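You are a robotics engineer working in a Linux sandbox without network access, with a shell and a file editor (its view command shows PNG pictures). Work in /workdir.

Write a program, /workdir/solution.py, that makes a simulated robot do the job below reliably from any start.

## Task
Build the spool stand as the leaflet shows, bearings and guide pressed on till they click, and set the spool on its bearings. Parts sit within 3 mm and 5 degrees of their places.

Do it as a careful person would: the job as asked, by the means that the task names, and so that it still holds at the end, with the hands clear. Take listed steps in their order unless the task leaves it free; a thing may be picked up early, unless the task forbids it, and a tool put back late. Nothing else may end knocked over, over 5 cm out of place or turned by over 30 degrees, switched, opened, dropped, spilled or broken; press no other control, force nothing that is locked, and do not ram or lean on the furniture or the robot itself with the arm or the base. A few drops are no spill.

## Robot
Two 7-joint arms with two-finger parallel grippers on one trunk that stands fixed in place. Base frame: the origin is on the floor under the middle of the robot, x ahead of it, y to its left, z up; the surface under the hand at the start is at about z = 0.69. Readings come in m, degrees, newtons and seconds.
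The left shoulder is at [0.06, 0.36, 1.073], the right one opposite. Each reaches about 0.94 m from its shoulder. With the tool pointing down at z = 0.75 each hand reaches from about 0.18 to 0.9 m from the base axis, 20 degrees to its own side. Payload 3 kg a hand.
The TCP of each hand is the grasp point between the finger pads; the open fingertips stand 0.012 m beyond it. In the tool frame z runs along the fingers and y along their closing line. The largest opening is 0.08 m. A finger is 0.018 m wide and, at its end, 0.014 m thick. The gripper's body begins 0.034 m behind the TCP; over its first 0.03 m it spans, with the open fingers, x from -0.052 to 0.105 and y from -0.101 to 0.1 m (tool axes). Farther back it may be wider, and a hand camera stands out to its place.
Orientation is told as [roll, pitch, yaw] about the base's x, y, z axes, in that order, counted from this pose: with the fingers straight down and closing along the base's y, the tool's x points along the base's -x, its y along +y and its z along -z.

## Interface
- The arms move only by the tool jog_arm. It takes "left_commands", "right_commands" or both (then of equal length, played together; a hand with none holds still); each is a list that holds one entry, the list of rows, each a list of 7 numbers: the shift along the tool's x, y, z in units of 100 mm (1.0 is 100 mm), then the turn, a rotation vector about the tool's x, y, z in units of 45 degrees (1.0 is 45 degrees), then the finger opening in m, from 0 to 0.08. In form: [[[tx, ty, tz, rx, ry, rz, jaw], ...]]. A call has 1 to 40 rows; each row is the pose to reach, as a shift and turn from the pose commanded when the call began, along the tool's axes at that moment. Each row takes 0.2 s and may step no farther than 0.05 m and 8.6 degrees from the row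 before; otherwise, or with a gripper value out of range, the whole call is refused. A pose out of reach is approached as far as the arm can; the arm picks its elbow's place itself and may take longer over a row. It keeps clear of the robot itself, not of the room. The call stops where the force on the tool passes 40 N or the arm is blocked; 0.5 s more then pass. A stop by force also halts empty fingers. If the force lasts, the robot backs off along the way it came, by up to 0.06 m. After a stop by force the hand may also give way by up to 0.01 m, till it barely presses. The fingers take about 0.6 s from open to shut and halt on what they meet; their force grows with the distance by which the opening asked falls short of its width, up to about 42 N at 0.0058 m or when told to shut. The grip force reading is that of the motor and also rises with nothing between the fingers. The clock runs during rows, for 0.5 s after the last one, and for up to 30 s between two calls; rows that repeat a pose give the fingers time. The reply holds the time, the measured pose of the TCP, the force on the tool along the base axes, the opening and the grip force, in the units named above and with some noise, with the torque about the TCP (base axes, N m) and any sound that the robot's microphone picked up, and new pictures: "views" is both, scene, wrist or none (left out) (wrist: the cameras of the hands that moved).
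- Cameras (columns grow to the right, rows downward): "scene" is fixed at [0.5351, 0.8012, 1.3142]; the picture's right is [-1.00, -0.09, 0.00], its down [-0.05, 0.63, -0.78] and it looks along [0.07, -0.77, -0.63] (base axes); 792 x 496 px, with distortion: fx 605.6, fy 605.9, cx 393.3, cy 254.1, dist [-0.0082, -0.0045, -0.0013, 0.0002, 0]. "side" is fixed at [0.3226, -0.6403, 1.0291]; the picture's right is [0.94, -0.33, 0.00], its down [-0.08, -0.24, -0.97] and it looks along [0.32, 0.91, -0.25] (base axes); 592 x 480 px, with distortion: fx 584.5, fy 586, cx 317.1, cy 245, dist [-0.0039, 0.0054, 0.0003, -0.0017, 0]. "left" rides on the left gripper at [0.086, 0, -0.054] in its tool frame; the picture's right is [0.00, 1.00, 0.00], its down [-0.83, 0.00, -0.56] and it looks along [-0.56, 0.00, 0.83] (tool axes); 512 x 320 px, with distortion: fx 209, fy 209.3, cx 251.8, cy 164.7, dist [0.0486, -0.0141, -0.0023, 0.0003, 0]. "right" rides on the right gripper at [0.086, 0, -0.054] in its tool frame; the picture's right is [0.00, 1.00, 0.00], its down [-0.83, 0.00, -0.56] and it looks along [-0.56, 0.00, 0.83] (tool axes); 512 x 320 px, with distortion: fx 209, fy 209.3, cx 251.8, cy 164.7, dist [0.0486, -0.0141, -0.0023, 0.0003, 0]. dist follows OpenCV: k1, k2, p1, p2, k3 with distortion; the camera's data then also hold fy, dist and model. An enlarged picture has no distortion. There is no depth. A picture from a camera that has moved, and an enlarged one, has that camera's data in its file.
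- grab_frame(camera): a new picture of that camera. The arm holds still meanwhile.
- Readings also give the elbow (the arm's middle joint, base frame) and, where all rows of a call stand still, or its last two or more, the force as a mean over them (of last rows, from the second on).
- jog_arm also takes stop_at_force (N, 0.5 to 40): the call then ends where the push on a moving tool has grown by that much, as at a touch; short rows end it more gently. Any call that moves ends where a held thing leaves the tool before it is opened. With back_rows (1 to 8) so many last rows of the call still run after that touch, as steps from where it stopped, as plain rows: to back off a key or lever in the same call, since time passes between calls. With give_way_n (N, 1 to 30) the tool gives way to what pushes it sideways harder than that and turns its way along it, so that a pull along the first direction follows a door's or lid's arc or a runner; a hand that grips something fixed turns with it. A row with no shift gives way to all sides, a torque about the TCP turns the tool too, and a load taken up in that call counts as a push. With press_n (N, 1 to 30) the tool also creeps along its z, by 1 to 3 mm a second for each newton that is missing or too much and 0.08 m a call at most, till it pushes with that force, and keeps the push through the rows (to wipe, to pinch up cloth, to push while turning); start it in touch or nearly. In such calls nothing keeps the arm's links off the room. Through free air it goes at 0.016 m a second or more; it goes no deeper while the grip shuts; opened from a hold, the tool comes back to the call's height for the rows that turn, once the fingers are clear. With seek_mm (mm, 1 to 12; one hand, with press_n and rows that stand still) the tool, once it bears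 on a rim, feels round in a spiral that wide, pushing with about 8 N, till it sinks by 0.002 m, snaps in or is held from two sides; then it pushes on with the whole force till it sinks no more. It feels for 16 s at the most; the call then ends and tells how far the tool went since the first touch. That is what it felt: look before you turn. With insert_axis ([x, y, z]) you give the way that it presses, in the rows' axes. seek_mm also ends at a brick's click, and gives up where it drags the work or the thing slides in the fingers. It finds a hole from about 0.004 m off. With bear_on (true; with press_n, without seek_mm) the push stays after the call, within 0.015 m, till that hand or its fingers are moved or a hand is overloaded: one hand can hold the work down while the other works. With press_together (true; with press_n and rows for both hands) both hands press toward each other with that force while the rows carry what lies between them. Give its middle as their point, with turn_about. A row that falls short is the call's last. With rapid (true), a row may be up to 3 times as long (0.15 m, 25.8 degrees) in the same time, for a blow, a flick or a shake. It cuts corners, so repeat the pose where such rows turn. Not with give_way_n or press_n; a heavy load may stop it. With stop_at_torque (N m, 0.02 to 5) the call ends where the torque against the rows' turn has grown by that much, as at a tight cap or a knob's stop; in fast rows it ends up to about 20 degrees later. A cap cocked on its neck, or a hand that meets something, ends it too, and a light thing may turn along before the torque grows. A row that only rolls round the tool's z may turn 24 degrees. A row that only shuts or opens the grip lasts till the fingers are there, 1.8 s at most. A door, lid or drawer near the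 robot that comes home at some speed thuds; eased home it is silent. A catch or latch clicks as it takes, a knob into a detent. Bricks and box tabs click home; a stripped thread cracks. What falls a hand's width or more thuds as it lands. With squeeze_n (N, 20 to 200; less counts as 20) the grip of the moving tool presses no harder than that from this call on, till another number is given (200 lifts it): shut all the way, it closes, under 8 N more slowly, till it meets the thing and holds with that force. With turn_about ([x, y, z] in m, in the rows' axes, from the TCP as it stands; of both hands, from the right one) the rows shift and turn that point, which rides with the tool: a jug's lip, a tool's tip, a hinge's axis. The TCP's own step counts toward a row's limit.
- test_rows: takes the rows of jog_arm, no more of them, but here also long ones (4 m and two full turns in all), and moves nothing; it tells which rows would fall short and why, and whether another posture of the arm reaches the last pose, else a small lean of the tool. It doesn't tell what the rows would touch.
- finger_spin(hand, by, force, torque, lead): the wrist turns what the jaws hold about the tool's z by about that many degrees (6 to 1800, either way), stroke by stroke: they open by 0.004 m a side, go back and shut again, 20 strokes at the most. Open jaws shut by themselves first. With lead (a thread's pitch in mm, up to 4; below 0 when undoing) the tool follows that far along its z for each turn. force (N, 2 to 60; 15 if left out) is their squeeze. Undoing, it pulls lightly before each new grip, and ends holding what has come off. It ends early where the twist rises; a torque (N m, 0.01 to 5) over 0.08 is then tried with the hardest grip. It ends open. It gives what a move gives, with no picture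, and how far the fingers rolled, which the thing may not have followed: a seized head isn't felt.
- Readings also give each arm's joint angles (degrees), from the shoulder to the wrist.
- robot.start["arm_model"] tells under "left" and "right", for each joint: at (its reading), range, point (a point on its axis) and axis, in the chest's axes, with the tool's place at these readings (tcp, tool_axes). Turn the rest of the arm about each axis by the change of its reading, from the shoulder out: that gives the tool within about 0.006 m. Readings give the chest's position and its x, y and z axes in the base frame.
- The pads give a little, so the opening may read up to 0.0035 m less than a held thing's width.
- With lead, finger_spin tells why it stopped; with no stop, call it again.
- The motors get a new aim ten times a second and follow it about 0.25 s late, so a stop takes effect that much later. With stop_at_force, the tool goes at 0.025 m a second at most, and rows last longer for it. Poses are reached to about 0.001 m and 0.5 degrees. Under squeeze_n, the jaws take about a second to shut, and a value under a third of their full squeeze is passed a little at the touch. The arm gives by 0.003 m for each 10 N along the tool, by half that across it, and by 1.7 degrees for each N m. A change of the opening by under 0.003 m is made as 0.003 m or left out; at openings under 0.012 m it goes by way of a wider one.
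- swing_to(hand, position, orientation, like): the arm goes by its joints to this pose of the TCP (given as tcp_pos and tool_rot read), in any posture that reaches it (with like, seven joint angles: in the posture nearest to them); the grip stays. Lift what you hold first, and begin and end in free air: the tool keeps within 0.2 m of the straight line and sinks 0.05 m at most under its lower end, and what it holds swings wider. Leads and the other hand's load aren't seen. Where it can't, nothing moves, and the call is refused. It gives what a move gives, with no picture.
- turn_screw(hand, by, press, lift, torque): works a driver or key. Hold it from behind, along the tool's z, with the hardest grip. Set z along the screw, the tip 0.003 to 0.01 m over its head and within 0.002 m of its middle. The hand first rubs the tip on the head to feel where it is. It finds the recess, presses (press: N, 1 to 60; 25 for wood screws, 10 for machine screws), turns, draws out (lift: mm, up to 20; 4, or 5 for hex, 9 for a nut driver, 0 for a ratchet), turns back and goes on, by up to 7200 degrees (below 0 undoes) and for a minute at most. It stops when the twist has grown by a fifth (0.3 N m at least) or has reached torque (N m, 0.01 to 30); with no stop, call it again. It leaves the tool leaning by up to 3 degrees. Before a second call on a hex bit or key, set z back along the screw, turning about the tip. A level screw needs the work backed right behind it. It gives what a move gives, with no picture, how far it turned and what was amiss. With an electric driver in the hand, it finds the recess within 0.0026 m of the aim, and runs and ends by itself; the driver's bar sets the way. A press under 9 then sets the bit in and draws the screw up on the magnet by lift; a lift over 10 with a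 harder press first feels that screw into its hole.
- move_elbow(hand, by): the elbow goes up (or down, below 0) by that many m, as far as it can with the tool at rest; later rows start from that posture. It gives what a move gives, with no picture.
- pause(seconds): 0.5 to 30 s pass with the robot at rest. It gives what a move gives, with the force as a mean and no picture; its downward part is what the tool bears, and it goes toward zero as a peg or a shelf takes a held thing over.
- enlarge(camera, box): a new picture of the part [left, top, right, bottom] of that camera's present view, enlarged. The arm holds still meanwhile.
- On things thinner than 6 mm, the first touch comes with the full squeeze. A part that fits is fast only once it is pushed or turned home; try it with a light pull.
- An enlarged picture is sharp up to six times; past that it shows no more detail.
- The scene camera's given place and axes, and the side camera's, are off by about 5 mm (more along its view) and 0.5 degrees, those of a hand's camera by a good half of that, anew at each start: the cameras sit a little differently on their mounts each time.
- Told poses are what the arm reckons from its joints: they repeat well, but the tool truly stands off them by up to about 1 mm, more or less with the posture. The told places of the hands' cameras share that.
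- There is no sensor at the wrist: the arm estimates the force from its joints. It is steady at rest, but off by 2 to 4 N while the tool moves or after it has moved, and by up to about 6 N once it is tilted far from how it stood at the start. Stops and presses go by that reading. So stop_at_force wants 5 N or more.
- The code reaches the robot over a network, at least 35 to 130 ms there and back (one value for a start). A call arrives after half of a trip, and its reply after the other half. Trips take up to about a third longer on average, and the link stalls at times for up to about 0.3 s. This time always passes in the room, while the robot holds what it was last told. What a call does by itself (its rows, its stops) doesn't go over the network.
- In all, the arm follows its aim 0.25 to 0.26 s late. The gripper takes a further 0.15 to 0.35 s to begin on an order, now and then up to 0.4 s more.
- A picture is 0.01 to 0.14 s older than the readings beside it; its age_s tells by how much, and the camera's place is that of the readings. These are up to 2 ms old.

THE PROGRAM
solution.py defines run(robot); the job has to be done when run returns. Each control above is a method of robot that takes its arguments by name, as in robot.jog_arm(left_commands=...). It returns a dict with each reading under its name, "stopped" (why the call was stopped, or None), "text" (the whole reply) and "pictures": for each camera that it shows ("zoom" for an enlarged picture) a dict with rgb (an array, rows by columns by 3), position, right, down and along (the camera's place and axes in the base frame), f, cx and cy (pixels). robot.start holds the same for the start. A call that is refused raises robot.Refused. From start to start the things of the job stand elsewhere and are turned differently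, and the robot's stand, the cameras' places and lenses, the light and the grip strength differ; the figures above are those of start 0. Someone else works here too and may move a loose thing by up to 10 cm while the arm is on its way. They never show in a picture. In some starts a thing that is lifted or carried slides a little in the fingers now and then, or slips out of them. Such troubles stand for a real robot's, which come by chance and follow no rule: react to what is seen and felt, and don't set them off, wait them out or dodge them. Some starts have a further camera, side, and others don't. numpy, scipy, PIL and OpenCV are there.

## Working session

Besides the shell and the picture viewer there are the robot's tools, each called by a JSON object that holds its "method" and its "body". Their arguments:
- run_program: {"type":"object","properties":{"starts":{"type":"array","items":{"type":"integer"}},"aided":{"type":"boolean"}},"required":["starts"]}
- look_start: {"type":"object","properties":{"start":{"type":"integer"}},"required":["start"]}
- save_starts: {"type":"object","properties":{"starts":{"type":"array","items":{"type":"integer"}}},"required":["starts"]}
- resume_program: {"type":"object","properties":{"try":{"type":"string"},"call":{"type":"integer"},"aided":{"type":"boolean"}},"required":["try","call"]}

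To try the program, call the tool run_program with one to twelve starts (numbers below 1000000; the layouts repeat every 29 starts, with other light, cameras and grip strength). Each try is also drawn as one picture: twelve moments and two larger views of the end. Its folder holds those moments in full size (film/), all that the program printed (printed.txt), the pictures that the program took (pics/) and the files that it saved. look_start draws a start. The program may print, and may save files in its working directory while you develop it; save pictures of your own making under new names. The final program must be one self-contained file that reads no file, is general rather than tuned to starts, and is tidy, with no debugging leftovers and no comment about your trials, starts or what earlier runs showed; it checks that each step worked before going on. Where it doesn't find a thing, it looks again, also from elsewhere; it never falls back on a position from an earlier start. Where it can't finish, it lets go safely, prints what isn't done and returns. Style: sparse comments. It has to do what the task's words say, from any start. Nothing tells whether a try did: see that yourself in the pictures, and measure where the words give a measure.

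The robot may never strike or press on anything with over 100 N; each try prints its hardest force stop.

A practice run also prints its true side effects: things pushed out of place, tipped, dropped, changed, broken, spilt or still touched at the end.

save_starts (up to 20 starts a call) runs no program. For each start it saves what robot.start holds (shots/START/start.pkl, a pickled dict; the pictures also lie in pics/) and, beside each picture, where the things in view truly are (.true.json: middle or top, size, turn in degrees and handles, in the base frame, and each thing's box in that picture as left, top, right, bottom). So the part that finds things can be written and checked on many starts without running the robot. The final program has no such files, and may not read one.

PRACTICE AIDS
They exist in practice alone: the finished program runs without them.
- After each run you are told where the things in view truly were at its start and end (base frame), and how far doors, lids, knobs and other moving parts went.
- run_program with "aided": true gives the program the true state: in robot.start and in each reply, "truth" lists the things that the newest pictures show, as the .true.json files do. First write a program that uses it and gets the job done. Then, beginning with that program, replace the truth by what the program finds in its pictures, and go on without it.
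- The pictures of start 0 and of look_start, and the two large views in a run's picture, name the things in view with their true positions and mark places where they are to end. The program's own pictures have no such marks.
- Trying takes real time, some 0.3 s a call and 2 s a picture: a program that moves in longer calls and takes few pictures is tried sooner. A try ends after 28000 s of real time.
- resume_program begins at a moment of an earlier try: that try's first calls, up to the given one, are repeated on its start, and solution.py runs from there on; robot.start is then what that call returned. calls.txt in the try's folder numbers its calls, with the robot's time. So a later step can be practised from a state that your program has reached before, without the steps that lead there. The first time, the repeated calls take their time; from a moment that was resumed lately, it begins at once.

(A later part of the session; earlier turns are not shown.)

```bash
cd /workdir; cat src/e_survey.py src/f_hands.py src/g_push.py
```

```text
# ---------------------------------------------------------------- the overview

AREA = grid(0.32, 0.64, 0, step=0.004) + (0.72, 0.18, TABLE)
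LEAFLET_LEAN = 27
BOARD_HEIGHT, BEARING_HEIGHT, ON_PEG = 0.004, 0.007, 0.015


def footprint(outline, gap):
    """Points inside a flat outline, and points round it at this gap."""
    points = grid(0.16, 0.16, 0, step=0.003)
    contour = (np.array(outline) / MM).astype(np.float32)
    depth = np.array([cv2.pointPolygonTest(contour, tuple(p[:2] / MM), True) for p in points]) * MM
    return tuple(p[np.linspace(0, len(p) - 1, 60).astype(int)]
                 for p in (points[(depth > 0.002) & (depth < 0.014)], points[abs(depth + gap) < 0.0015]))


def white_point(picture):
    uv = picture.project(grid(0.1, 0.25, 0, step=0.005) + (0.72, 0.25, TABLE))
    colours = picture.sample(uv)[picture.shows(uv)]
    colour = np.median(colours[colours.min(1) >= np.median(colours.min(1))], 0)
    return colour / colour.mean()


class Survey:
    """Finds the things roughly in one overview from each hand. What is found is hidden from later searches."""

    def __init__(self, pictures):
        self.pictures, self.light, self.grey, self.bare = pictures, [], [], []
        for picture in pictures:
            rgb, uv = picture.rgb, picture.project(AREA)
            light = rgb.mean(-1) / np.percentile(picture.sample(uv)[picture.shows(uv)].mean(-1), 70)
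            colour = np.ptp(rgb, axis=-1) / (rgb.max(-1) + 1)
            green = (rgb[..., 1] - rgb[..., ::2].max(-1)) / (rgb[..., 1] + 1)
            shade = 1 - light / (cv2.morphologyEx(light, cv2.MORPH_CLOSE, np.ones((35, 35))) + 0.01)
            self.light.append(light)
            self.grey.append(((shade - 0.12) / 0.15).clip(0, 1) * (colour < 0.4) * (light > 0.2))
            self.bare.append(((light > 0.55) & (shade < 0.15) & (colour < 0.16) & (green < 0.03)).astype(np.float32))
        patch = (self.look(self.bare, AREA) > 0.4).reshape(len(np.unique(AREA[:, 0])), -1).astype(np.uint8)
        _, labels, stats, _ = cv2.connectedComponentsWithStats(cv2.morphologyEx(patch, cv2.MORPH_OPEN, np.ones((3, 3))))
        self.top = ConvexHull(AREA[labels.ravel() == 1 + stats[1:, cv2.CC_STAT_AREA].argmax(), :2])
        self.area = AREA[inset(self.top, AREA) > -0.01]

    def colour(self, name):
        return [((tint(p.rgb, name) - 0.3) / 0.35).clip(0, 1) for p in self.pictures]

    def look(self, fields, points):
        total, count = 0.0, 0
        for picture, field in zip(self.pictures, fields):
            uv = picture.project(points)
            shown = picture.shows(uv)
            total, count = total + shown * picture.sample(uv, field), count + shown
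        return total / np.maximum(count, 1)

    def hide(self, thing):
        for picture in self.pictures:
            picture.hide(thing.cloud)
        return thing

    def search(self, fields, height, inside, outside, yaws, spacing=1, others=None):
        """The score and pose at which the fields cover most inside points, and (the others) fewest outside ones."""
        seeds = self.area + UP * height
        seeds = seeds[self.look(fields, seeds) > 0.4][::spacing]
        best = (0.0, None)
        for yaw in yaws if len(seeds) else ():
            score = self.look(fields, seeds[:, None] + put(turn("z", yaw), inside)).mean(1)
            hopeful = np.argsort(-score)[:100]
            score = score[hopeful] - self.look(others or fields, seeds[hopeful, None] + put(turn("z", yaw), outside)).mean(1)
            if score.max() > best[0]:
                best = (score.max(), flat(*seeds[hopeful[score.argmax()]], yaw))
        return best

    def sharpen(self, kind, *guesses):
        thing = Thing(kind, guesses[0])
        fits = [fit(p, SHAPES[kind], guess, (0.007, 0.007, 0, 0, 0, 4), 0.01) for p in self.pictures for guess in guesses]
        thing.at = max(fits, key=lambda f: f[1])[0]
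        return thing

    def spool(self):
        def arc(radius, offsets, angles):
            return np.array([(radius * np.sin(a), y, radius * np.cos(a) - 0.064) for y in offsets for a in np.radians(angles)])

        inside = arc(0.064, (-0.012, 0, 0.012), range(-110, 21, 10))
        outside = np.concatenate([arc(0.07, (-0.027, 0.027), range(-100, 21, 15)), arc(0.076, (-0.012, 0, 0.012), (-130, -120, 35, 45))])
        score, at = self.search(self.colour("purple"), 0.14, inside, outside, range(-90, 90, 4))
        if score < 0.4:
            return []
        spool = self.sharpen("spool", raised(at, -0.064))
        return [self.hide(spool), self.hide(Thing("cradle", raised(spool.level, TABLE - spool.height)))]

    def leaflet(self):
        """Found by the fine dark line along its foot."""
        lines = []
        for light in self.light:
            ridge = cv2.morphologyEx(np.log(cv2.blur(light, (3, 1)) + 0.03), cv2.MORPH_BLACKHAT, np.ones((7, 1)))
            lines.append((ridge / 0.05).clip(0, 1) * (light > 0.5))
        foot = grid(0, 0.21, 0, step=0.007)
        score, at = self.search(lines, 0, foot, foot - 0.012 * X, range(-25, 26), 3)
        return [self.hide(Thing("leaflet", at @ turn("y", LEAFLET_LEAN)))] if score > 0.3 else []

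    def base(self):
        score, at = self.search(self.colour("blue"), 0.009, *footprint(BASE_OUTLINE, 0.012), range(0, 180, 5), 3)
        if score < 0.3:
            return []
        at = raised(at, BASE_HEIGHT - 0.009)
        return [self.sharpen("base", at, at @ FLIP)]

    def frames(self, count):
        found, marks = [], footprint(FRAME_OUTLINE - (0, 0.01), 0.009)
        for _ in range(count):
            score, at = self.search(self.colour("orange"), PLATE / 2, *marks, range(0, 360, 6))
            if score > 0.4:
                found.append(self.hide(self.sharpen("frame", at @ shift(0, -0.01, 0))))
        return found

    def board(self):
        marks = footprint(box(-0.128, 0.128, -0.02, 0.02), 0.008)
        score, at = self.search(self.grey, BOARD_HEIGHT, *marks, range(-180, 0, 2), 2, [1 - bare for bare in self.bare])
        return [Thing("board", at)] if score > 0.3 else []

    def guide(self, yaw):
        post = np.array([(0, 0, z) for z in np.arange(-0.045, 0.008, 0.003)])
        score, at = self.search(self.colour("teal"), EYE, post, np.array([(0, 0, 0.03), (0, 0, -0.08)]), [yaw])
        return [Thing("guide", at @ shift(0, 0, BOARD_HEIGHT - EYE))] if score > 0.4 else []

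    def specks(self):
        """Small things alone on the table, which may be bearings."""
        found, fields = [], [1 - bare for bare in self.bare]
        inside, outside = (np.c_[circle(radius, 12), np.zeros(12)] for radius in (0.006, 0.021))
        for _ in range(3):
            score, at = self.search(fields, BEARING_HEIGHT, inside, outside, [0])
            if score > 0.55 and inset(self.top, at[:3, 3]) > 0.012:
                found.append(self.hide(Thing("bearing", at)))
        return found


# ---------------------------------------------------------------- looking, reaching, picking, pressing

AGREEMENT = {"base": 0.35, "frame": 0.45, "bearing": 0.5, "guide": 0.3, "spool": 0.3}


def round_grasps(middle, depth):
    """Grasps from all round on an upright cylinder, whose middle comes this far beyond the TCP."""
    return [hold(middle, yaw, lean) @ shift(0, 0, -depth) for lean in (0, 7, 14, 22, 30, 37) for yaw in range(0, 360, 15)]


def fit_bearing(picture, guess, spans, slack):
    """Like fit, after a search within these spans. Highlights are dulled, as only the dark seal's rims count."""
    offsets = grid(*spans, step=0.6 * MM)
    score = contrast(picture, BEARING, guess, offsets)
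    if score.max() < 0.55:
        return guess, 0.0
    at, dull = guess @ shift(*offsets[score > score.max() - 0.04].mean(0)), copy.copy(picture)
    rings = np.concatenate([np.c_[circle(radius, 24), np.zeros(24)] for radius in (0.005, 0.0101)])
    dull.rgb = picture.rgb.clip(0, float(np.percentile(picture.sample(picture.project(put(at, rings))).mean(-1), 15)))
    dull.hidden = 0 * picture.hidden
    return fit(dull, BEARING, at, slack, 0.0015)


class Missing(Trouble):
    """A close look did not show a thing where it was expected."""


class NoRoom(Trouble):
    """A hand cannot get at a place."""


class Hands:
    def __init__(self, robot):
        readings = dict(robot.start)
        self.arms = self.left, self.right = Arm(robot, "left", readings), Arm(robot, "right", readings)
        self.room = Room()

    def costs(self, arm, poses, jaw, skip=(), least=0.003):
        """Low for tool poses that are good to come down on: clear, well within reach and upright."""
        poses = np.array(poses)
        gaps = self.room.clearance(arm, [raised(p, h) for h in (0, 0.025, 0.05) for p in poses], jaw, skip)
        gaps = gaps.reshape(3, -1).min(0)
        q, _, room = arm.solve(poses)
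        cost = (np.degrees(np.arccos((-poses[:, 2, 2]).clip(-1, 1))) + 0.02 * abs(q[:, 6] - arm.read("joint angles")[6])
                + 1.2 * (18 - room).clip(0) + 3000 * (0.013 - gaps).clip(0))
        return np.where(gaps < least, np.inf, cost)

    def best(self, arm, poses, jaw, skip=()):
        costs = self.costs(arm, poses, jaw, skip)
        if np.isinf(costs.min()):
            raise NoRoom(f"the {arm.name} hand has no room there")
        return int(costs.argmin())

    def travel(self, arm, target, jaw=None):
        """To the target, crossing at the lowest height at which the hand and its load clear everything."""
        widest = max(arm.width, jaw or 0)
        below = 0.012 if arm.load is None else max(0.012, -min(put(p, arm.load.cloud)[:, 2].min() - p[2, 3] for p in (arm.aim, target)))
        for height in np.arange(TABLE + 0.032 + below, 1.12, 0.015):
            route = arm.route(target, height)
            if self.room.clearance(arm, [route[0], *stepped(route[:-1], 0.015)], widest, any_roll=True).min() > 0.011:
                if jaw is not None and jaw != arm.jaw:
                    arm.move(route[0], rest=0, touching=True)
                    arm.jaw = jaw
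                arm.move(*route, rest=2)
                return
        raise Trouble(f"the {arm.name} arm finds no clear way")

    def photo(self, arm, points=None, margin=0):
        picture = arm.photo(points, margin)
        for holder in self.arms:
            if holder.load:
                picture.hide(put(holder.pose, holder.load.cloud))
        return picture

    def see(self, arm, thing, reach=0.012):
        """Corrects the pose of a resting thing from a close picture, and returns the picture."""
        shape, at = SHAPES[thing.kind], thing.level
        picture = self.photo(arm, shape.points(at), reach + 0.004)
        hidden = picture.hidden.copy()
        for part in thing.parts:
            picture.hide(put(at, part.cloud))
        if thing.kind == "bearing":
            at, share = fit_bearing(picture, at, (reach, reach, 0), (0.002, 0.002, 0, 0, 0, 0))
        else:
            at, share = fit(picture, shape, at, (reach / 2, reach / 2, MM * (thing.kind != "guide"), 0.4, 0.4, 4), reach)
        if share < AGREEMENT[thing.kind]:
            raise Missing(f"the {thing.kind} is not where it was")
        thing.at, picture.hidden = at, hidden
        return picture

    def see_load(self, arm):
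        """Corrects the pose of what the hand holds. The pads keep it square to their closing line."""
        load, shape = arm.load, SHAPES[arm.load.kind]
        picture = arm.photo(shape.points(arm.pose @ load.at), 0.012)
        if load.kind == "bearing":
            square = turn("z", bearing_of(load.at[1, :3]))
            at, share = fit_bearing(picture, picture.hand @ load.at @ square, (0.0006, 0.006, 0.006), (MM, 0.003, 0.003, 4, 0, 0))
            at = at @ inv(square)
        else:
            across = abs(load.at[1, :3])
            at, share = fit(picture, shape, picture.hand @ load.at, np.r_[0.003 - 0.002 * across, 1 + 2.5 * across], 0.007)
        if share < AGREEMENT[load.kind]:
            raise Trouble(f"the {load.kind} does not sit as it should in the {arm.name} hand")
        load.at = inv(picture.hand) @ at

    def lower(self, arm, target, force=10, step=0.004):
        """Goes down until it touches. Returns how far above the target the hand ends."""
        arm.move(target, step=step, stop_at_force=force)
        return arm.pose[2, 3] - target[2, 3]

    def pick(self, arm, thing, grasps, jaw, widths, beside=()):
        """Takes a thing by the best of these grasps (in the thing's axes) and lifts it."""
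        grasp = grasps[self.best(arm, [thing.level @ g for g in grasps], jaw, [thing, *beside])]
        hover = thing.cloud[:, 2].max() + 0.03 - (thing.level @ grasp)[2, 3]
        self.travel(arm, raised(thing.level @ grasp, hover), jaw)
        self.see(arm, thing)
        arm.move(raised(thing.level @ grasp, hover - 0.008))
        if self.lower(arm, thing.level @ grasp) > 0.0025:
            raise Trouble(f"the fingers touched something on their way to the {thing.kind}")
        arm.take(thing.kind, thing.level, *widths)
        self.room.things.remove(thing)
        arm.move(raised(arm.aim, 0.03), step=0.006)

    def hand_over(self, giver, taker, grasp, jaw, widths, release):
        self.see_load(giver)
        kind, at = giver.load.kind, giver.pose @ giver.load.at
        ready = at @ grasp @ shift(0, 0, -0.09)
        if apart(taker.aim, ready)[0] > 0.05:
            self.travel(taker, ready, jaw)
        taker.jaw = jaw
        taker.move(ready, at @ grasp @ shift(0, 0, -0.04), rest=2)
        taker.move(at @ grasp, step=0.005, stop_at_force=10)
        taker.take(kind, at, *widths)
        giver.grip(release)
        giver.move(giver.aim @ shift(0, 0, -0.09), step=0.02)

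    def let_go(self, arm, jaw, rise=0.03):
        arm.grip(jaw)
        arm.move(raised(arm.aim, rise), step=0.01)

    def set_down(self, arm, places):
        """Puts the load at the best of these poses."""
        jaw, tools = min(arm.width + 0.016, OPEN), [at @ inv(arm.load.at) for at in places]
        k = self.best(arm, [raised(tool, 0.004) for tool in tools], jaw)
        self.travel(arm, raised(tools[k], 0.02))
        self.lower(arm, raised(tools[k], -0.005), 7, 0.003)
        self.room.things.append(Thing(arm.load.kind, places[k]))
        self.let_go(arm, jaw)

    def push_down(self, tool, force):
        """Pushes the left hand down to a pose with this force. Returns how far above it the hand stays."""
        beyond = 0.004 + force * 0.0004
        return self.lower(self.left, raised(tool, -beyond), force, MM) - beyond

    def press(self, top, yaws, jaw, force, thing):
        """Presses on a point of a thing with the fingertips."""
        arm, tools = self.left, [hold(top + UP * 0.012, yaw) for yaw in yaws]
        tool = tools[self.best(arm, tools, jaw, [thing])]
        self.travel(arm, raised(tool, 0.03), jaw)
        arm.move(raised(tool, 0.011), step=0.005)
        left_over = self.push_down(tool, force)
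        arm.move(raised(tool, 0.03), step=0.01)
        return left_over


# ---------------------------------------------------------------- towing the base, which is too wide to grip

HOOK_POINTS = (-0.069, -0.026, -0.017, -0.008, 0, 0.008, 0.017, 0.026, 0.045)


def hooks(x, side):
    """Tool poses, in the base's axes, that dip a corner of one open finger into a slot; the most upright first."""
    tools, tips = [], np.array([(a, b, 0.012) for a in (-0.009, 0.009) for b in (-OPEN / 2 - 0.014, OPEN / 2 + 0.014)])
    for along, across, yaw in itertools.product((10, -10, 25, -25, 40, -40), (27, 40), (0, 90, 180, 270)):
        if along * x > -0.1:
            tool = turn("y", along) @ turn("x", -side * across) @ hold((0, 0, 0), yaw)
            corner = min(put(tool, tips), key=lambda p: p[2])
            tools.append(shift(*(x, side * (SLOT_Y + MM), 0) - corner) @ tool)
    return tools


def plan_tow(room, arms, goals):
    """The straight tow, in line with its middle, that takes the base nearest to a goal: arm, hook and shift."""
    base, goals, tows = room.one("base"), cKDTree(goals[:, :2]), []
    outline, others = base.cloud[::3, :2], cKDTree(np.concatenate([t.cloud[:, :2] for t in room.things if t is not base]))
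    least = min(0.012, others.query(outline)[0].min() - MM)
    for x, side in itertools.product(HOOK_POINTS, (-1, 1)):
        ray = np.outer(np.arange(36) * 0.01, base.level[:3, :3] @ unit((x, side * SLOT_Y, 0)))
        free = (others.query(ray[:, None, :2] + outline)[0].min(1) > least) & (inset(room.top, base.place + ray) > 0.07)
        ray = ray[np.logical_and.accumulate(free)]
        left_over = goals.query((base.place + ray)[:, :2])[0].clip(0.007)
        if len(ray) < 2 or left_over.argmin() < 2:
            continue
        ray = ray[:left_over.argmin() + 1]
        for arm in arms:
            tools = hooks(x, side)
            entry = room.clearance(arm, [raised(base.level @ t, h) for t in tools for h in (0, 0.04)], OPEN, [base])
            for tool in [t for t, gap in zip(tools, entry.reshape(-1, 2).min(1)) if gap > 0.006][:8]:
                gaps = room.clearance(arm, [shift(*end) @ base.level @ tool for end in ray], OPEN, [base])
                end = np.logical_and.accumulate(gaps > 0.005).sum() - 1
                tilt = np.arccos(-tool[2, 2])
                tows.append((left_over[end] + 0.02 * tilt + 0.1 * abs(x) + 0.002 * end / 10, end, (arm, tool, ray[end])))
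    tows = [tow for tow in tows if tow[1] > 1]
    if not tows:
        raise Trouble("there is no way to tow the base within reach")
    return min(tows, key=lambda tow: tow[0])[2]
```

```bash
cd /workdir; cat src/h_job.py; cat dev/hooks.py dev/x_run.py; cat dev/brief.sh dev/sub.py
```

```text
# ---------------------------------------------------------------- the job

REST = {"left": hold((0.45, 0.5, 1.0), 0), "right": hold((0.42, -0.48, 1.02), 0)}
OVERVIEW = {"left": np.array([0.52, 0.24, 1.06]), "right": np.array([0.52, -0.12, 1.06])}
OTHER_VIEWS = ((0, 0, 0), (0, 0.08, 0), (0.04, -0.06, -0.02), (-0.03, 0.16, 0.02))
SPOTS = grid(0.25, 0.5, 0, step=0.01) + (0.65, 0.3, TABLE)
PINS = [np.array([x, PIN_Y, 0]) for x in (-PIN_X, PIN_X)]
FRAME_FOOT = facing(X, Y, (0, 0, 0))
FRAME_MEETING, SPOOL_MEETING = hold((0.70, 0.24, 0.84), 260, -45), flat(0.66, 0.08, 0.9, 90)
TRIES = 6


def frame_grasps(s):
    """The three holds that stand a lying frame up: by its waist's edges, by one end, and by its faces from above."""
    return (facing(-s * X, -UP, (0, 0.010, 0.0095)), facing(-s * Y, -s * X, (s * 0.05, 0.004, 0)),
            facing(-s * X, -Y, (-s * 0.016, 0.0205, 0)))


def spool_grasp(lean):
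    return turn("y", lean / 2) @ hold((0, 0, 0.054), 0, lean / 2)


class Job(Hands):
    def __init__(self, robot):
        super().__init__(robot)
        self.built, self.views = {}, itertools.cycle(OTHER_VIEWS)

    @property
    def base(self):
        return self.room.one("base")

    def calibrate(self):
        for arm in self.arms:
            arm.move(hold(OVERVIEW[arm.name] + (0.04, 0, -0.02), 0, 15), rest=2)
            arm.calibrate()

    def look_round(self):
        room, offset, pictures = self.room, next(self.views), []
        for arm in self.arms:
            self.travel(arm, hold(OVERVIEW[arm.name] + offset, 0), OPEN)
        for arm in self.arms:
            pictures.append(self.photo(arm))
            white = white_point(pictures[-1])
            pictures[-1].rgb, arm.white = (pictures[-1].rgb / white).astype(np.float32), arm.white * white
        survey, away = Survey(pictures), [part.kind for part in self.built.values()]
        if room.top is None or survey.top.volume > room.top.volume:
            room.top = survey.top
        things = survey.spool() + survey.leaflet()
        for base in survey.base():
            self.orient(base)
            base.parts = self.built.values()
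            things.append(survey.hide(base))
        things += survey.frames(2 - away.count("frame"))
        boards = survey.board()
        if "guide" not in away:
            things += survey.guide(bearing_of(boards[0].at[:3, 0]) if boards else -90)
        for board in boards:
            pegs = [board.at @ shift(x, 0, ON_PEG) for x in PEGS]
            things += [Thing("bearing", at) for at in pegs if room.distance(at[:3, 3], things) > 0.02] + [survey.hide(board)]
        room.things = things + [speck for speck in survey.specks() if room.distance(speck.place, things) > 0.01]
        self.travel(self.right, REST["right"])

    def orient(self, base):
        """Tells the base's two ends apart."""
        picture, fits = self.photo(self.left, BASE.points(base.at), 0.015), []
        for at in (base.level, base.level @ FLIP):
            fits.append(fit(picture, BASE, at, (0.005, 0.005, 0, 0, 0, 3), 0.008))
        base.at = max(fits, key=lambda f: f[1])[0]

    def shortfall(self, spots, edge, reach, *keep_off):
        """By how much spots lack the room from the table's edge, the nearness and the distances from things."""
        lack = (edge - inset(self.room.top, spots)).clip(0)
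        lack += (np.linalg.norm((spots - self.left.shoulder)[:, :2], axis=1) - reach).clip(0)
        return lack + sum((far - self.room.distance(spots, things)).clip(0) for far, things in keep_off)

    def workplaces(self):
        spots = SPOTS[SPOTS[:, 1] < 0.33]
        lack = self.shortfall(spots, 0.11, 0.68, (0.19, self.room.all("spool", "leaflet", "guide")), (0.14, self.room.all("board")))
        return spots[lack < lack.min() + 0.003]

    def park(self, frame):
        """Moves a frame that is in the base's way, or hard to get at, to a free spot."""
        arm, base, goals = self.left, self.base, self.workplaces()
        goal = goals[np.linalg.norm(goals - base.place, axis=1).argmin()]
        way = [Thing("base", shift(*(goal - base.place) * t) @ base.at) for t in np.linspace(0, 1, 6)]
        waists = [frame_grasps(s)[0] for s in (-1, 1)]
        if (self.room.distance(frame.cloud, way).min() > 0.06
                and self.costs(arm, [frame.level @ g for g in waists], 0.036, [frame]).max() < 12):
            return
        self.pick(arm, frame, [g for pin in PINS for g in round_grasps(pin + UP * 0.0095, 0.0085)], 0.036, (0.004, 0.025))
        lack = self.shortfall(SPOTS, 0.095, 0.68, (0.19, way), (0.13, self.room.things))
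        spot = SPOTS[(lack + 0.01 * np.linalg.norm(SPOTS - goal, axis=1)).argmin()]
        places = [flat(*spot[:2], frame.height, yaw) @ shift(0, -0.025, 0) for yaw in range(0, 360, 15)]
        self.set_down(arm, [at for at in places if arm.solve([at @ g for g in waists])[2].min() > 22] or places)

    def place_base(self):
        arm = self.left
        for frame in sorted(self.room.all("frame"), key=lambda frame: -frame.place[1]):
            self.park(frame)
        for _ in range(6):
            base, goals = self.base, self.workplaces()
            if np.linalg.norm((goals - base.place)[:, :2], axis=1).min() < 0.025:
                return
            _, hook, way = plan_tow(self.room, [arm], goals)
            self.travel(arm, raised(base.level @ hook, 0.025), OPEN)
            self.see(arm, base)
            arm.move(raised(base.level @ hook, 0.004), step=0.008)
            if self.lower(arm, raised(base.level @ hook, -0.007), 6, MM) > 0.006:
                raise Trouble("the finger missed the base's slot")
            arm.move(shift(*way) @ arm.aim, step=0.005, stop_at_force=18)
            arm.move(raised(arm.aim, 0.03), step=0.01)
            self.look_round()
        raise Trouble("the base does not come within reach")

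    def bearing_gaps(self, frame):
        """For each pin, how far its bearing stands off its seat; None where there is none."""
        arm, tools = self.left, [raised(frame.level @ frame_grasps(s)[0], 0.05) for s in (-1, 1)]
        self.travel(arm, tools[self.best(arm, tools, OPEN)], OPEN)
        picture, gaps = self.see(arm, frame), []
        for pin in PINS:
            seat = frame.at @ shift(*pin + UP * BEARING_TOP)
            at, share = fit_bearing(picture, raised(seat, 0.003), (0, 0, 0.005), (0.0002, 0.0002, 0.002, 0, 0, 0))
            gaps.append(at[2, 3] - seat[2, 3] if share > 0.3 else None)
        return gaps

    def fetch_bearing(self):
        for bearing in sorted(self.room.all("bearing"), key=lambda b: (-b.height, -b.place[1])):
            grasps = round_grasps(-0.0035 * UP, max(0.008, TABLE + 0.0168 - bearing.height))
            try:
                return self.pick(self.left, bearing, grasps, 0.04, (0.017, 0.024), self.room.all("board"))
            except NoRoom:
                continue
            except Missing:
                self.room.things.remove(bearing)
        raise Trouble("no loose bearing is to be had")

    def set_bearing(self, frame, pin):
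        """After a miss it tries further along the camera's view, where the picture tells least."""
        arm = self.left

        def tool(yaw, height, along=0):
            at = frame.level @ flat(*pin + UP * (PIN_TOP + BEARING_HEIGHT + height), yaw) @ inv(arm.load.at)
            return shift(*heading(bearing_of(at[:3, 0])) * along) @ at

        yaw = 30 * self.best(arm, [tool(yaw, 0) for yaw in range(0, 360, 30)], 0.034, [frame])
        self.travel(arm, tool(yaw, 0.012))
        for along in (0, 0.0012, -0.0012, 0.0024, -0.0024):
            self.see_load(arm)
            self.see(arm, frame)
            arm.move(tool(yaw, 0.002, along), step=0.003)
            if self.lower(arm, tool(yaw, -0.006, along), 8, MM) < 0.003:
                return self.let_go(arm, 0.034, 0.015)
            arm.move(tool(yaw, 0.012), step=0.004)
        raise Trouble("the bearing does not go onto its pin")

    def fit_bearings(self, frame):
        for _ in range(3):
            gaps = self.bearing_gaps(frame)
            if all(gap is not None and gap < 0.0012 for gap in gaps):
                return
            for pin, gap in zip(PINS, gaps):
                if gap is None:
                    self.fetch_bearing()
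                    self.set_bearing(frame, pin)
                if gap is None or gap >= 0.0012:
                    self.press(put(frame.level, pin + UP * BEARING_TOP), range(0, 360, 30), 0.012, 34, frame)
        raise Trouble("the bearings do not go home")

    def insert(self, hole, foot, corner, pitch, beyond):
        """Corner first: it dips into the hole and is drawn beyond the hole's corner, where the part is stood up.

        Returns how deep the part then goes under a light push."""
        arm, sign = self.left, np.sign(corner)

        def tool(dx, dy, z, roll=0, tip=0):
            tilt = turn("x", -sign[1] * roll) @ turn("y", sign[0] * tip)
            at = shift(*corner + np.array([sign[0] * dx, sign[1] * dy, z]) * MM) @ tilt @ shift(*-corner)
            return self.base.level @ hole @ at @ inv(arm.load.at @ foot)

        arm.move(tool(-2.5, -2.5, 5, 12, pitch), step=0.004, rest=2)
        path = [tool(-2.5, -2.5, -1.3, 12, pitch)]
        for t in np.linspace(0, 1, 7):
            path.append(tool(*beyond, -2.2 - 2.3 * t, 12 * (1 - t), min(pitch, max(4, 12 * (1 - t)))))
        path += [tool(*beyond, -4.5 - 1.5 * t, 0, 4 * (1 - t)) for t in np.linspace(0, 1, 4)]
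        arm.move(*path, step=MM, touching=True, rest=0)
        return 0.008 - self.lower(arm, tool(beyond[0] - 0.5, beyond[1] - 0.5, -8), 8, MM)

    def stand_frame(self, hole):
        left, right = self.arms
        self.place_base()
        if not self.room.all("frame"):
            raise Trouble("no loose frame is in sight")
        frame = min(self.room.all("frame"), key=lambda frame: frame.place[1])
        self.fit_bearings(frame)
        seat = self.base.level @ hole @ inv(FRAME_FOOT)
        s = min((-1, 1), key=lambda s: self.costs(left, [raised(seat @ frame_grasps(s)[2], 0.005)], 0.03, [self.base])[0])
        waist, end, faces = frame_grasps(s)
        self.pick(left, frame, [waist], 0.036, (0.015, 0.024))
        self.travel(left, FRAME_MEETING)
        self.hand_over(left, right, end, 0.03, (0.004, 0.011), 0.036)
        right.move(FRAME_MEETING @ inv(faces) @ inv(right.load.at), rest=2)
        self.hand_over(right, left, faces, 0.03, (0.004, 0.011), 0.03)
        self.travel(right, REST["right"])
        for _ in range(3):
            self.travel(left, self.base.level @ raised(hole, 0.016) @ inv(left.load.at @ FRAME_FOOT))
            self.see_load(left)
            self.see(left, self.base)
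            if self.insert(hole, FRAME_FOOT, np.array([-s * 0.06, 0.004, 0]), 4, (2.4, 1.5)) > 0.0045:
                return self.let_go(left, 0.022, 0.045)
        raise Trouble("the frame does not go into its slot")

    def build_side(self, side):
        hole = flat(SLOT_X, side * SLOT_Y, 0, 90 - 90 * side)
        if side not in self.built:
            self.stand_frame(hole)
            self.built[side] = Thing("frame", raised(hole, -SLOT_DEPTH) @ inv(FRAME_FOOT))
        self.see(self.left, self.base)
        yaw = bearing_of(self.base.at[:3, 0])
        left_over = self.press(put(self.base.level @ hole, UP * (0.02 - SLOT_DEPTH)), (yaw, yaw + 180), 0, 15, self.base)
        if abs(left_over) > 0.002:
            raise Trouble("the frame does not sit in its slot")

    def feel_foot(self, beside):
        """The camera sees the held guide edge-on; a touch on the base tells how far along that view its foot is."""
        arm = self.left
        self.travel(arm, self.base.level @ raised(beside, 0.016) @ inv(arm.load.at))
        self.see_load(arm)
        self.see(arm, self.base)
        tool = self.base.level @ beside @ inv(arm.load.at)
        arm.move(raised(tool, 0.006), step=0.004)
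        longer = self.lower(arm, raised(tool, -0.008), 6, MM) - 0.008
        view = arm.load.place - arm.mount[:3, 3]
        arm.load.at = shift(*view * longer / -(tool[2, :3] @ view)) @ arm.load.at
        arm.move(raised(arm.aim, 0.006), step=0.004, rest=0, touching=True)

    def plant_guide(self):
        arm = self.left
        if not arm.load:
            grasps = [hold((0, 0, 0.062), yaw, lean) for yaw in (90, -90) for lean in range(0, 41, 5)]
            self.pick(arm, self.room.one("guide"), grasps, 0.034, (0.006, 0.013))
        holes = [flat(SOCKET_X, 0, 0, yaw) for yaw in (0, 180)]
        hole = holes[self.best(arm, [self.base.level @ hole @ inv(arm.load.at) for hole in holes], 0.03, [self.base])]
        toward = np.sign(inv(self.base.level @ hole)[:3, :3] @ (arm.shoulder - self.base.place))
        for _ in range(4):
            self.feel_foot(hole @ shift(0, -0.016 * toward[1], 0))
            depth = self.insert(hole, np.eye(4), toward * (0.005, 0.005, 0), 12, (1.6, 1.6))
            print("depth", depth)
            if depth > 0.0025:
                break
        else:
            raise Trouble("the guide does not go into its socket")
        arm.sounds = ""
        left_over = self.push_down(raised(arm.aim, depth - SOCKET_DEPTH), 34)
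        print("guide", left_over, arm.sounds)
        self.let_go(arm, 0.03, 0.04)
        self.built["guide"] = Thing("guide", raised(hole, -SOCKET_DEPTH))

    def load_spool(self):
        left, right = self.arms
        spool, widths = self.room.one("spool"), (0.04, 0.05)
        grasps = [spool_grasp(lean) @ flip for lean in range(-50, 51, 5) for flip in (np.eye(4), FLIP)]
        if self.costs(left, [spool.level @ g for g in grasps], OPEN, [spool]).min() < 60:
            self.pick(left, spool, grasps, OPEN, widths)
        else:
            self.travel(left, REST["left"])
            self.pick(right, spool, grasps, OPEN, widths)
            tool = SPOOL_MEETING @ turn("y", -50) @ spool_grasp(0)
            self.travel(right, tool)
            at = right.pose @ right.load.at
            wanted = pose(SPOOL_MEETING[:3, :3], at[:3, 3]) @ turn("y", 50) @ spool_grasp(0) @ FLIP
            self.hand_over(right, left, inv(at) @ wanted, OPEN, widths, OPEN)
            self.travel(right, REST["right"])
        seats = [flat(SLOT_X, 0, SPOOL_HEIGHT, yaw) @ turn("y", roll) for yaw in (0, 180) for roll in range(-180, 180, 10)]
        seat = seats[self.best(left, [self.base.level @ at @ inv(left.load.at) for at in seats], OPEN, [self.base])]

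        def tool(dy, dz):
            return self.base.level @ shift(0, dy, dz) @ seat @ inv(left.load.at)

        self.travel(left, tool(0.09, 0.05))
        self.see(left, self.base)
        self.see_load(left)
        left.move(tool(0, 0.05), tool(0, 0.03), step=0.015)
        print("spool", self.lower(left, tool(0, -0.005), 8, 0.002) - 0.005)
        self.let_go(left, OPEN, 0.06)

    def put_away(self, arm):
        """Sets down what the hand holds: the spool in its cradle, anything else on a free spot, as flat as it can."""
        load = arm.load
        if load.kind == "spool":
            cradle = raised(self.room.one("cradle").at, 0.076)
            return self.set_down(arm, [cradle @ turn("z", yaw) @ turn("y", roll) for yaw in (0, 180) for roll in range(0, 360, 10)])
        lack = self.shortfall(SPOTS, 0.1, 0.66, (0.12, self.room.things))
        spot = SPOTS[(lack + 0.1 * np.linalg.norm(SPOTS - arm.pose[:3, 3], axis=1)).argmin()]
        for tilt in [np.eye(4)] + [turn(axis, angle * sign) for angle in (35, 50) for axis in "xy" for sign in (1, -1)]:
            height = -put(tilt, CLOUDS[load.kind])[:, 2].min()
            places = [flat(*spot + UP * height, yaw) @ tilt for yaw in range(0, 360, 20)]
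            if np.isfinite(self.costs(arm, [raised(at @ inv(load.at), 0.004) for at in places], arm.width + 0.016).min()):
                return self.set_down(arm, places)
        raise Trouble(f"there is no room to set the {load.kind} down")

    def recover(self):
        for arm in self.arms:
            if arm.load:
                arm.move(raised(arm.aim, 0.02), step=0.005, touching=True)
            elif arm.aim[2, 3] < 0.95:
                arm.grip(min(OPEN, arm.width + 0.012))
                arm.move(arm.aim @ shift(0, 0, -0.06), step=0.015, touching=True)
        for arm in sorted(self.arms, key=lambda arm: bool(arm.load)):
            if arm.load:
                self.put_away(arm)
            elif arm is self.right:
                self.travel(arm, REST["right"])
        self.look_round()

    def work(self):
        steps = [("looking round", lambda: (self.calibrate(), self.look_round())),
                 ("the first frame", lambda: self.build_side(1)), ("the second frame", lambda: self.build_side(-1)),
                 ("the guide", self.plant_guide), ("the spool", self.load_spool)]
        for name, step in steps:
            for attempt in range(TRIES):
                try:
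                    if attempt:
                        self.recover()
                    step()
                    break
                except Trouble as why:
                    print(f"{name}: {why}")
                    if DEV_STOP(why): return
            else:
                return
        self.travel(self.left, REST["left"])


# ---- development hooks
import pickle, time as _time
np.set_printoptions(precision=2, suppress=True, linewidth=200)
_log = open('log.txt', 'w'); _n = [0]; _calls=[0]
def log(*a):
    print(f'[{_calls[0]}]', *a, file=_log); _log.flush()
def P(p):
    return f'{np.round(p[:3,3]*1000,2)} rpy{np.round(Rotation.from_matrix(p[:3,:3]).as_euler("xyz",degrees=True),2)}'
_fit = fit
def fit(picture, shape, guess, slack, reach, *a, **k):
    pictures = [picture]
    at, share = _fit(picture, shape, guess, slack, reach, *a, **k)
    _n[0] += 1
    for j, p in enumerate(pictures):
        im = p.rgb[:, :, ::-1].clip(0, 255).astype(np.uint8).copy()
        pt = shape.seen_from(put(inv(at), p.camera[:3, 3]))[0]
        for u in p.project(put(at, pt)):
            if abs(u).max() < 5000: cv2.circle(im, tuple(np.round(u).astype(int)), 1, (0, 255, 0), -1)
        cv2.putText(im, f'{share:.2f}', (440, 15), 0, 0.5, (0, 255, 255))
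        cv2.imwrite(f'fit{_n[0]:03d}_{j}.jpg', im)
    d = untwist(inv(guess) @ at)
    log(f'fit{_n[0]}', shape.colour, f'share {share:.2f}', P(at), 'moved', d[:3] * 1000, np.degrees(d[3:]))
    pickle.dump(([dict(vars(p), rgb=p.rgb.clip(0,255).astype(np.uint8)) for p in pictures], guess, slack, reach, at), open(f'fit{_n[0]:03d}.pkl', 'wb'))
    return at, share
class Spy:
    def __init__(s, robot): s.robot, s.start, s.Refused = robot, robot.start, robot.Refused; s.truth = list(robot.start.get('truth', []))
    def __getattr__(s, name):
        def call(**k):
            r = getattr(s.robot, name)(**k); _calls[0] += 1
            if r.get('truth'): s.truth = r['truth']
            if name not in ('enlarge', 'grab_frame', 'test_rows'):
                h = k.get('hand') or ('left' if 'left_commands' in k else 'right')
                extra = [l for l in r['text'].split('\n') if not l.startswith(('time', 'left_', 'right_', 'chest','stops so far')) and 'joints allow' not in l]
                log('   ', name[:3], h[0], f"t={r['time']}", np.array(r[h + '_tcp_pos']) * 1000, np.array(r[h + '_tool_rot']), 'F', np.array(r[h + '_ft_force']), 'w', r[h + '_gripper_width'], 'q', np.array(r[h + '_joint angles']).astype(int)[[2, 3, 6]], *(['HEARD', {a: b for a, b in r.items() if 'heard' in a or 'sound' in a}] if 'heard' in r['text'] else []),
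                    {a: b for a, b in k.items() if 'commands' not in a} or '', ' | '.join(extra).replace('the force on the tool changed by as much as was asked; the commanded pose now lies on the row\'s line, as far along as the tool got','touch')[:300])
            return r
        return call
def truth(robot, name):
    return [t for t in robot.start['truth'] if name in t['name']]
def tframe(t):
    return flat(*t['centre'][:2], 0.694, t['yaw']) @ shift(0, -0.025, 0)
def tool(point, yaw, lean=0):
    return flat(*point, yaw) @ turn('y', lean) @ DOWN
def snap(arm, name, points=None, margin=0.01):
    p = arm.photo(points, margin); cv2.imwrite(name + '.png', p.rgb[:, :, ::-1].clip(0, 255).astype(np.uint8)); return p
def settle(arm, target, tol=0.15 * MM):
    for _ in range(5):
        e = target[:3, 3] - arm.pose[:3, 3]
        if np.linalg.norm(e) < tol: break
        arm.move(shift(*e) @ arm.aim)
def resumed(robot, n):
    robot = Spy(robot); s = pickle.load(open(f'/workdir/shots/{n}/start.pkl', 'rb'))
    robot.start = {**s, **{k: v for k, v in robot.start.items() if k != 'pictures'}}
    return robot

def _traced(cls, name):
    f = getattr(cls, name)
    def g(self, *a, **k):
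        log('>>', name, *[getattr(x, 'kind', getattr(x, 'name', '')) or (x if isinstance(x, (int, float)) else '') for x in a])
        if name in _SAVE: save_state(self)
        try: r = f(self, *a, **k)
        except Trouble as e: log('!!', name, e); raise
        if name == 'look_round': log('ROOM', *[f'{t.kind}{np.round(t.place[:2]*1000).astype(int)}{bearing_of(t.at[:3,0]):.0f}' for t in self.room.things])
        if name in ('bearing_gaps', 'press', 'lower'): log('<<', name, [x if x is None else round(float(x) * 1000, 2) for x in (r if isinstance(r, list) else [r])])
        return r
    setattr(cls, name, g)
for _name in 'look_round park place_base bearing_gaps fetch_bearing set_bearing insert build_side plant_guide load_spool press lower pick hand_over set_down see_load recover'.split():
    if hasattr(Job, _name): _traced(Job, _name)

_SAVE = 'park place_base bearing_gaps set_bearing build_side plant_guide load_spool hand_over recover feel_foot insert look_round'.split()
def _dump(t): return t and (t.kind, t.at, t.height)
def _undump(d):
    if d: t = Thing(*d[:2]); t.height = d[2]; return t
def save_state(j):
    pics = {a.name: dict(j.left.robot.start['pictures'][a.name], rgb=np.zeros((320, 512, 1), np.uint8)) for a in j.arms}
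    for p in pics.values(): p['rgb'] = None
    pickle.dump(dict(pics=pics, top=j.room.top, things=[_dump(t) for t in j.room.things], built={k: _dump(t) for k, t in j.built.items()}, readings={k: v for k, v in j.left.readings.items() if k not in ('pictures', 'truth')},
        arms=[dict(mount=a.mount, white=a.white, aim=a.aim, jaw=a.jaw, held=getattr(a, 'held', 0), load=_dump(a.load)) for a in j.arms]), open(f'state{_calls[0]:03d}.pkl', 'wb'))
def restore(robot, run, call):
    st = pickle.load(open(f'/workdir/runs/{run}/state{call:03d}.pkl', 'rb')); robot = Spy(robot); _calls[0] = call
    robot.start = {**st['readings'], **robot.start, 'pictures': {k: dict(p, rgb=np.zeros((320, 512, 3))) for k, p in st['pics'].items()}}
    j = Job(robot); j.room.top = st['top']; j.room.things = [_undump(t) for t in st['things']]; j.built.update({k: _undump(t) for k, t in st['built'].items()})
    for b in j.room.all('base'): b.parts = j.built.values()
    for a, d in zip(j.arms, st['arms']): a.__dict__.update(d, load=_undump(d['load']))
    return j
for _name in ['feel_foot']: _traced(Job, _name)

_tr=[0]
def DEV_STOP(why):
    _tr[0]+=1; return _tr[0]>2
def run(robot):
    robot=Spy(robot)
    Job(robot).work()
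#!/bin/bash
# brief.sh rundir [from call] [to call]
d=${1:-$(ls -dt /workdir/runs/* | head -1)}
sed 's/  */ /g' $d/log.txt | awk -v a=${2:-0} -v b=${3:-9999} '{n=substr($1,2)+0; if(n>=a&&n<=b)print}' | sed "s/{'stop_at_force': \([0-9]*\)}/S\1/" | cut -c1-${4:-170}
def sub(p,a,b):
    p='/workdir/src/'+p; s=open(p).read(); assert a in s,(p,a); open(p,'w').write(s.replace(a,b))
def cut(p,a,b,new):
    p='/workdir/src/'+p; s=open(p).read(); i=s.index(a); j=s.index(b,i) if b else len(s); open(p,'w').write(s[:i]+new+s[j:])
```

```bash
cd /workdir; ls -t runs | head -10; ls runs/025_start0 | head -30; ls runs/025_start0 | wc -l; ls dev; ls shots | head -50; du -sh runs shots; df -h /workdir | tail -1
```

```text
025_start2
025_start0
024_start1
023_start1
022_start1
021_start1
020_start1
019_start0
018_start0
017_start32
calls.txt
film
film.png
fit001.pkl
fit001_0.jpg
fit002.pkl
fit002_0.jpg
fit003.pkl
fit003_0.jpg
fit004.pkl
fit004_0.jpg
fit005.pkl
fit005_0.jpg
fit006.pkl
fit006_0.jpg
fit007.pkl
fit007_0.jpg
fit008.pkl
fit008_0.jpg
fit009.pkl
fit009_0.jpg
fit010.pkl
fit010_0.jpg
fit011.pkl
fit011_0.jpg
fit012.pkl
fit012_0.jpg
fit013.pkl
fit013_0.jpg
fit014.pkl
185
ba.pkl
brief.sh
cal1.py
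cal2.py
col.py
geo1.py
geo2.py
geo3.py
geo4.py
hooks.py
last.sh
leaflets.pkl
lib.py
lib0.py
mk.sh
mont.py
mounts.pkl
old_push.py
plot_rooms.py
rooms.pkl
sub.py
t1.py
t_plan.py
t_plan2.py
t_slide.py
t_survey.py
t_x.py
x_bear.py
x_drag.py
x_frame.py
x_ins.py
x_look.py
x_run.py
x_survey.py
0
1
10
11
12
13
14
15
16
17
18
19
2
20
21
22
23
24
25
26
27
28
3
4
5
6
7
8
9
781M	runs
125M	shots
/dev/vda        252G  2.3G   79G   3% /
```

View /workdir/start0/pics/000_scene.png

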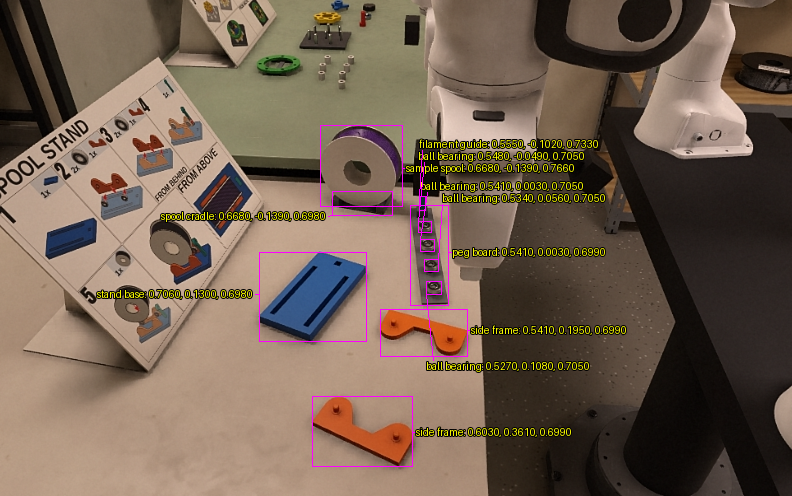

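```bash
cd /workdir; cat dev/lib.py dev/mont.py; python3 dev/mont.py /tmp/m.png 2 1.5 runs/025_start2/fit097_0.jpg runs/025_start0/fit066_0.jpg runs/025_start2/fit096_0.jpg runs/025_start0/fit065_0.jpg; grep -h -E "fit0(65|66)" runs/025_start0/log.txt; grep -h -E "fit09[67]" runs/025_start2/log.txt
```

```text
import sys,pickle,glob,os
sys.path.insert(0,'/workdir/dev')
exec(''.join(open(f).read() for f in sorted(glob.glob('/workdir/src/[a-y]_*.py'))))
from mont import mont
np.set_printoptions(precision=2,suppress=True,linewidth=170)
def loadfit(path):
    ps,guess,slack,reach,at=pickle.load(open(path,'rb')); out=[]
    for d in ps:
        p=Picture.__new__(Picture); p.__dict__.update(d); p.rgb=d['rgb'].astype(np.float32); out.append(p)
    return out,guess,slack,reach,at
def P(p): return f'{np.round(p[:3,3]*1000,2)} rpy{np.round(Rotation.from_matrix(p[:3,:3]).as_euler("xyz",degrees=True),2)}'
def overlay(p,pts,col=(0,255,0),im=None):
    im=p.rgb[:,:,::-1].clip(0,255).astype(np.uint8).copy() if im is None else im
    for u in p.project(pts):
        if abs(u).max()<5000: cv2.circle(im,tuple(np.round(u).astype(int)),1,col,-1)
    return im
def loadsurvey(path):
    ps,T,rd=pickle.load(open(path,'rb')); out=[]
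    for d in ps:
        p=Picture.__new__(Picture); p.__dict__.update(d); p.rgb=d['rgb'].astype(np.float32); out.append(p)
    return out,list({(t['name'],tuple(t['centre'])):t for t in T}.values()),rd
import cv2,numpy as np,sys
def mont(files,out,cols=3,size=None,scale=1):
    ims=[]
    for f in files:
        im=cv2.imread(f) if isinstance(f,str) else f
        if size: im=cv2.resize(im,size)
        if scale!=1: im=cv2.resize(im,None,fx=scale,fy=scale,interpolation=cv2.INTER_AREA if scale<1 else cv2.INTER_CUBIC)
        im=im.copy()
        if isinstance(f,str): cv2.putText(im,f.split('/')[-1][:-4],(4,16),0,0.55,(0,255,255),1)
        ims.append(im)
    H=max(i.shape[0] for i in ims);W=max(i.shape[1] for i in ims)
    rows=(len(ims)+cols-1)//cols
    M=np.zeros((rows*H,cols*W,3),np.uint8)
    for k,i in enumerate(ims): M[k//cols*H:k//cols*H+i.shape[0],k%cols*W:k%cols*W+i.shape[1]]=i
    cv2.imwrite(out,M)
if __name__=='__main__':
    mont(sys.argv[4:],sys.argv[1],int(sys.argv[2]),scale=float(sys.argv[3]))
```

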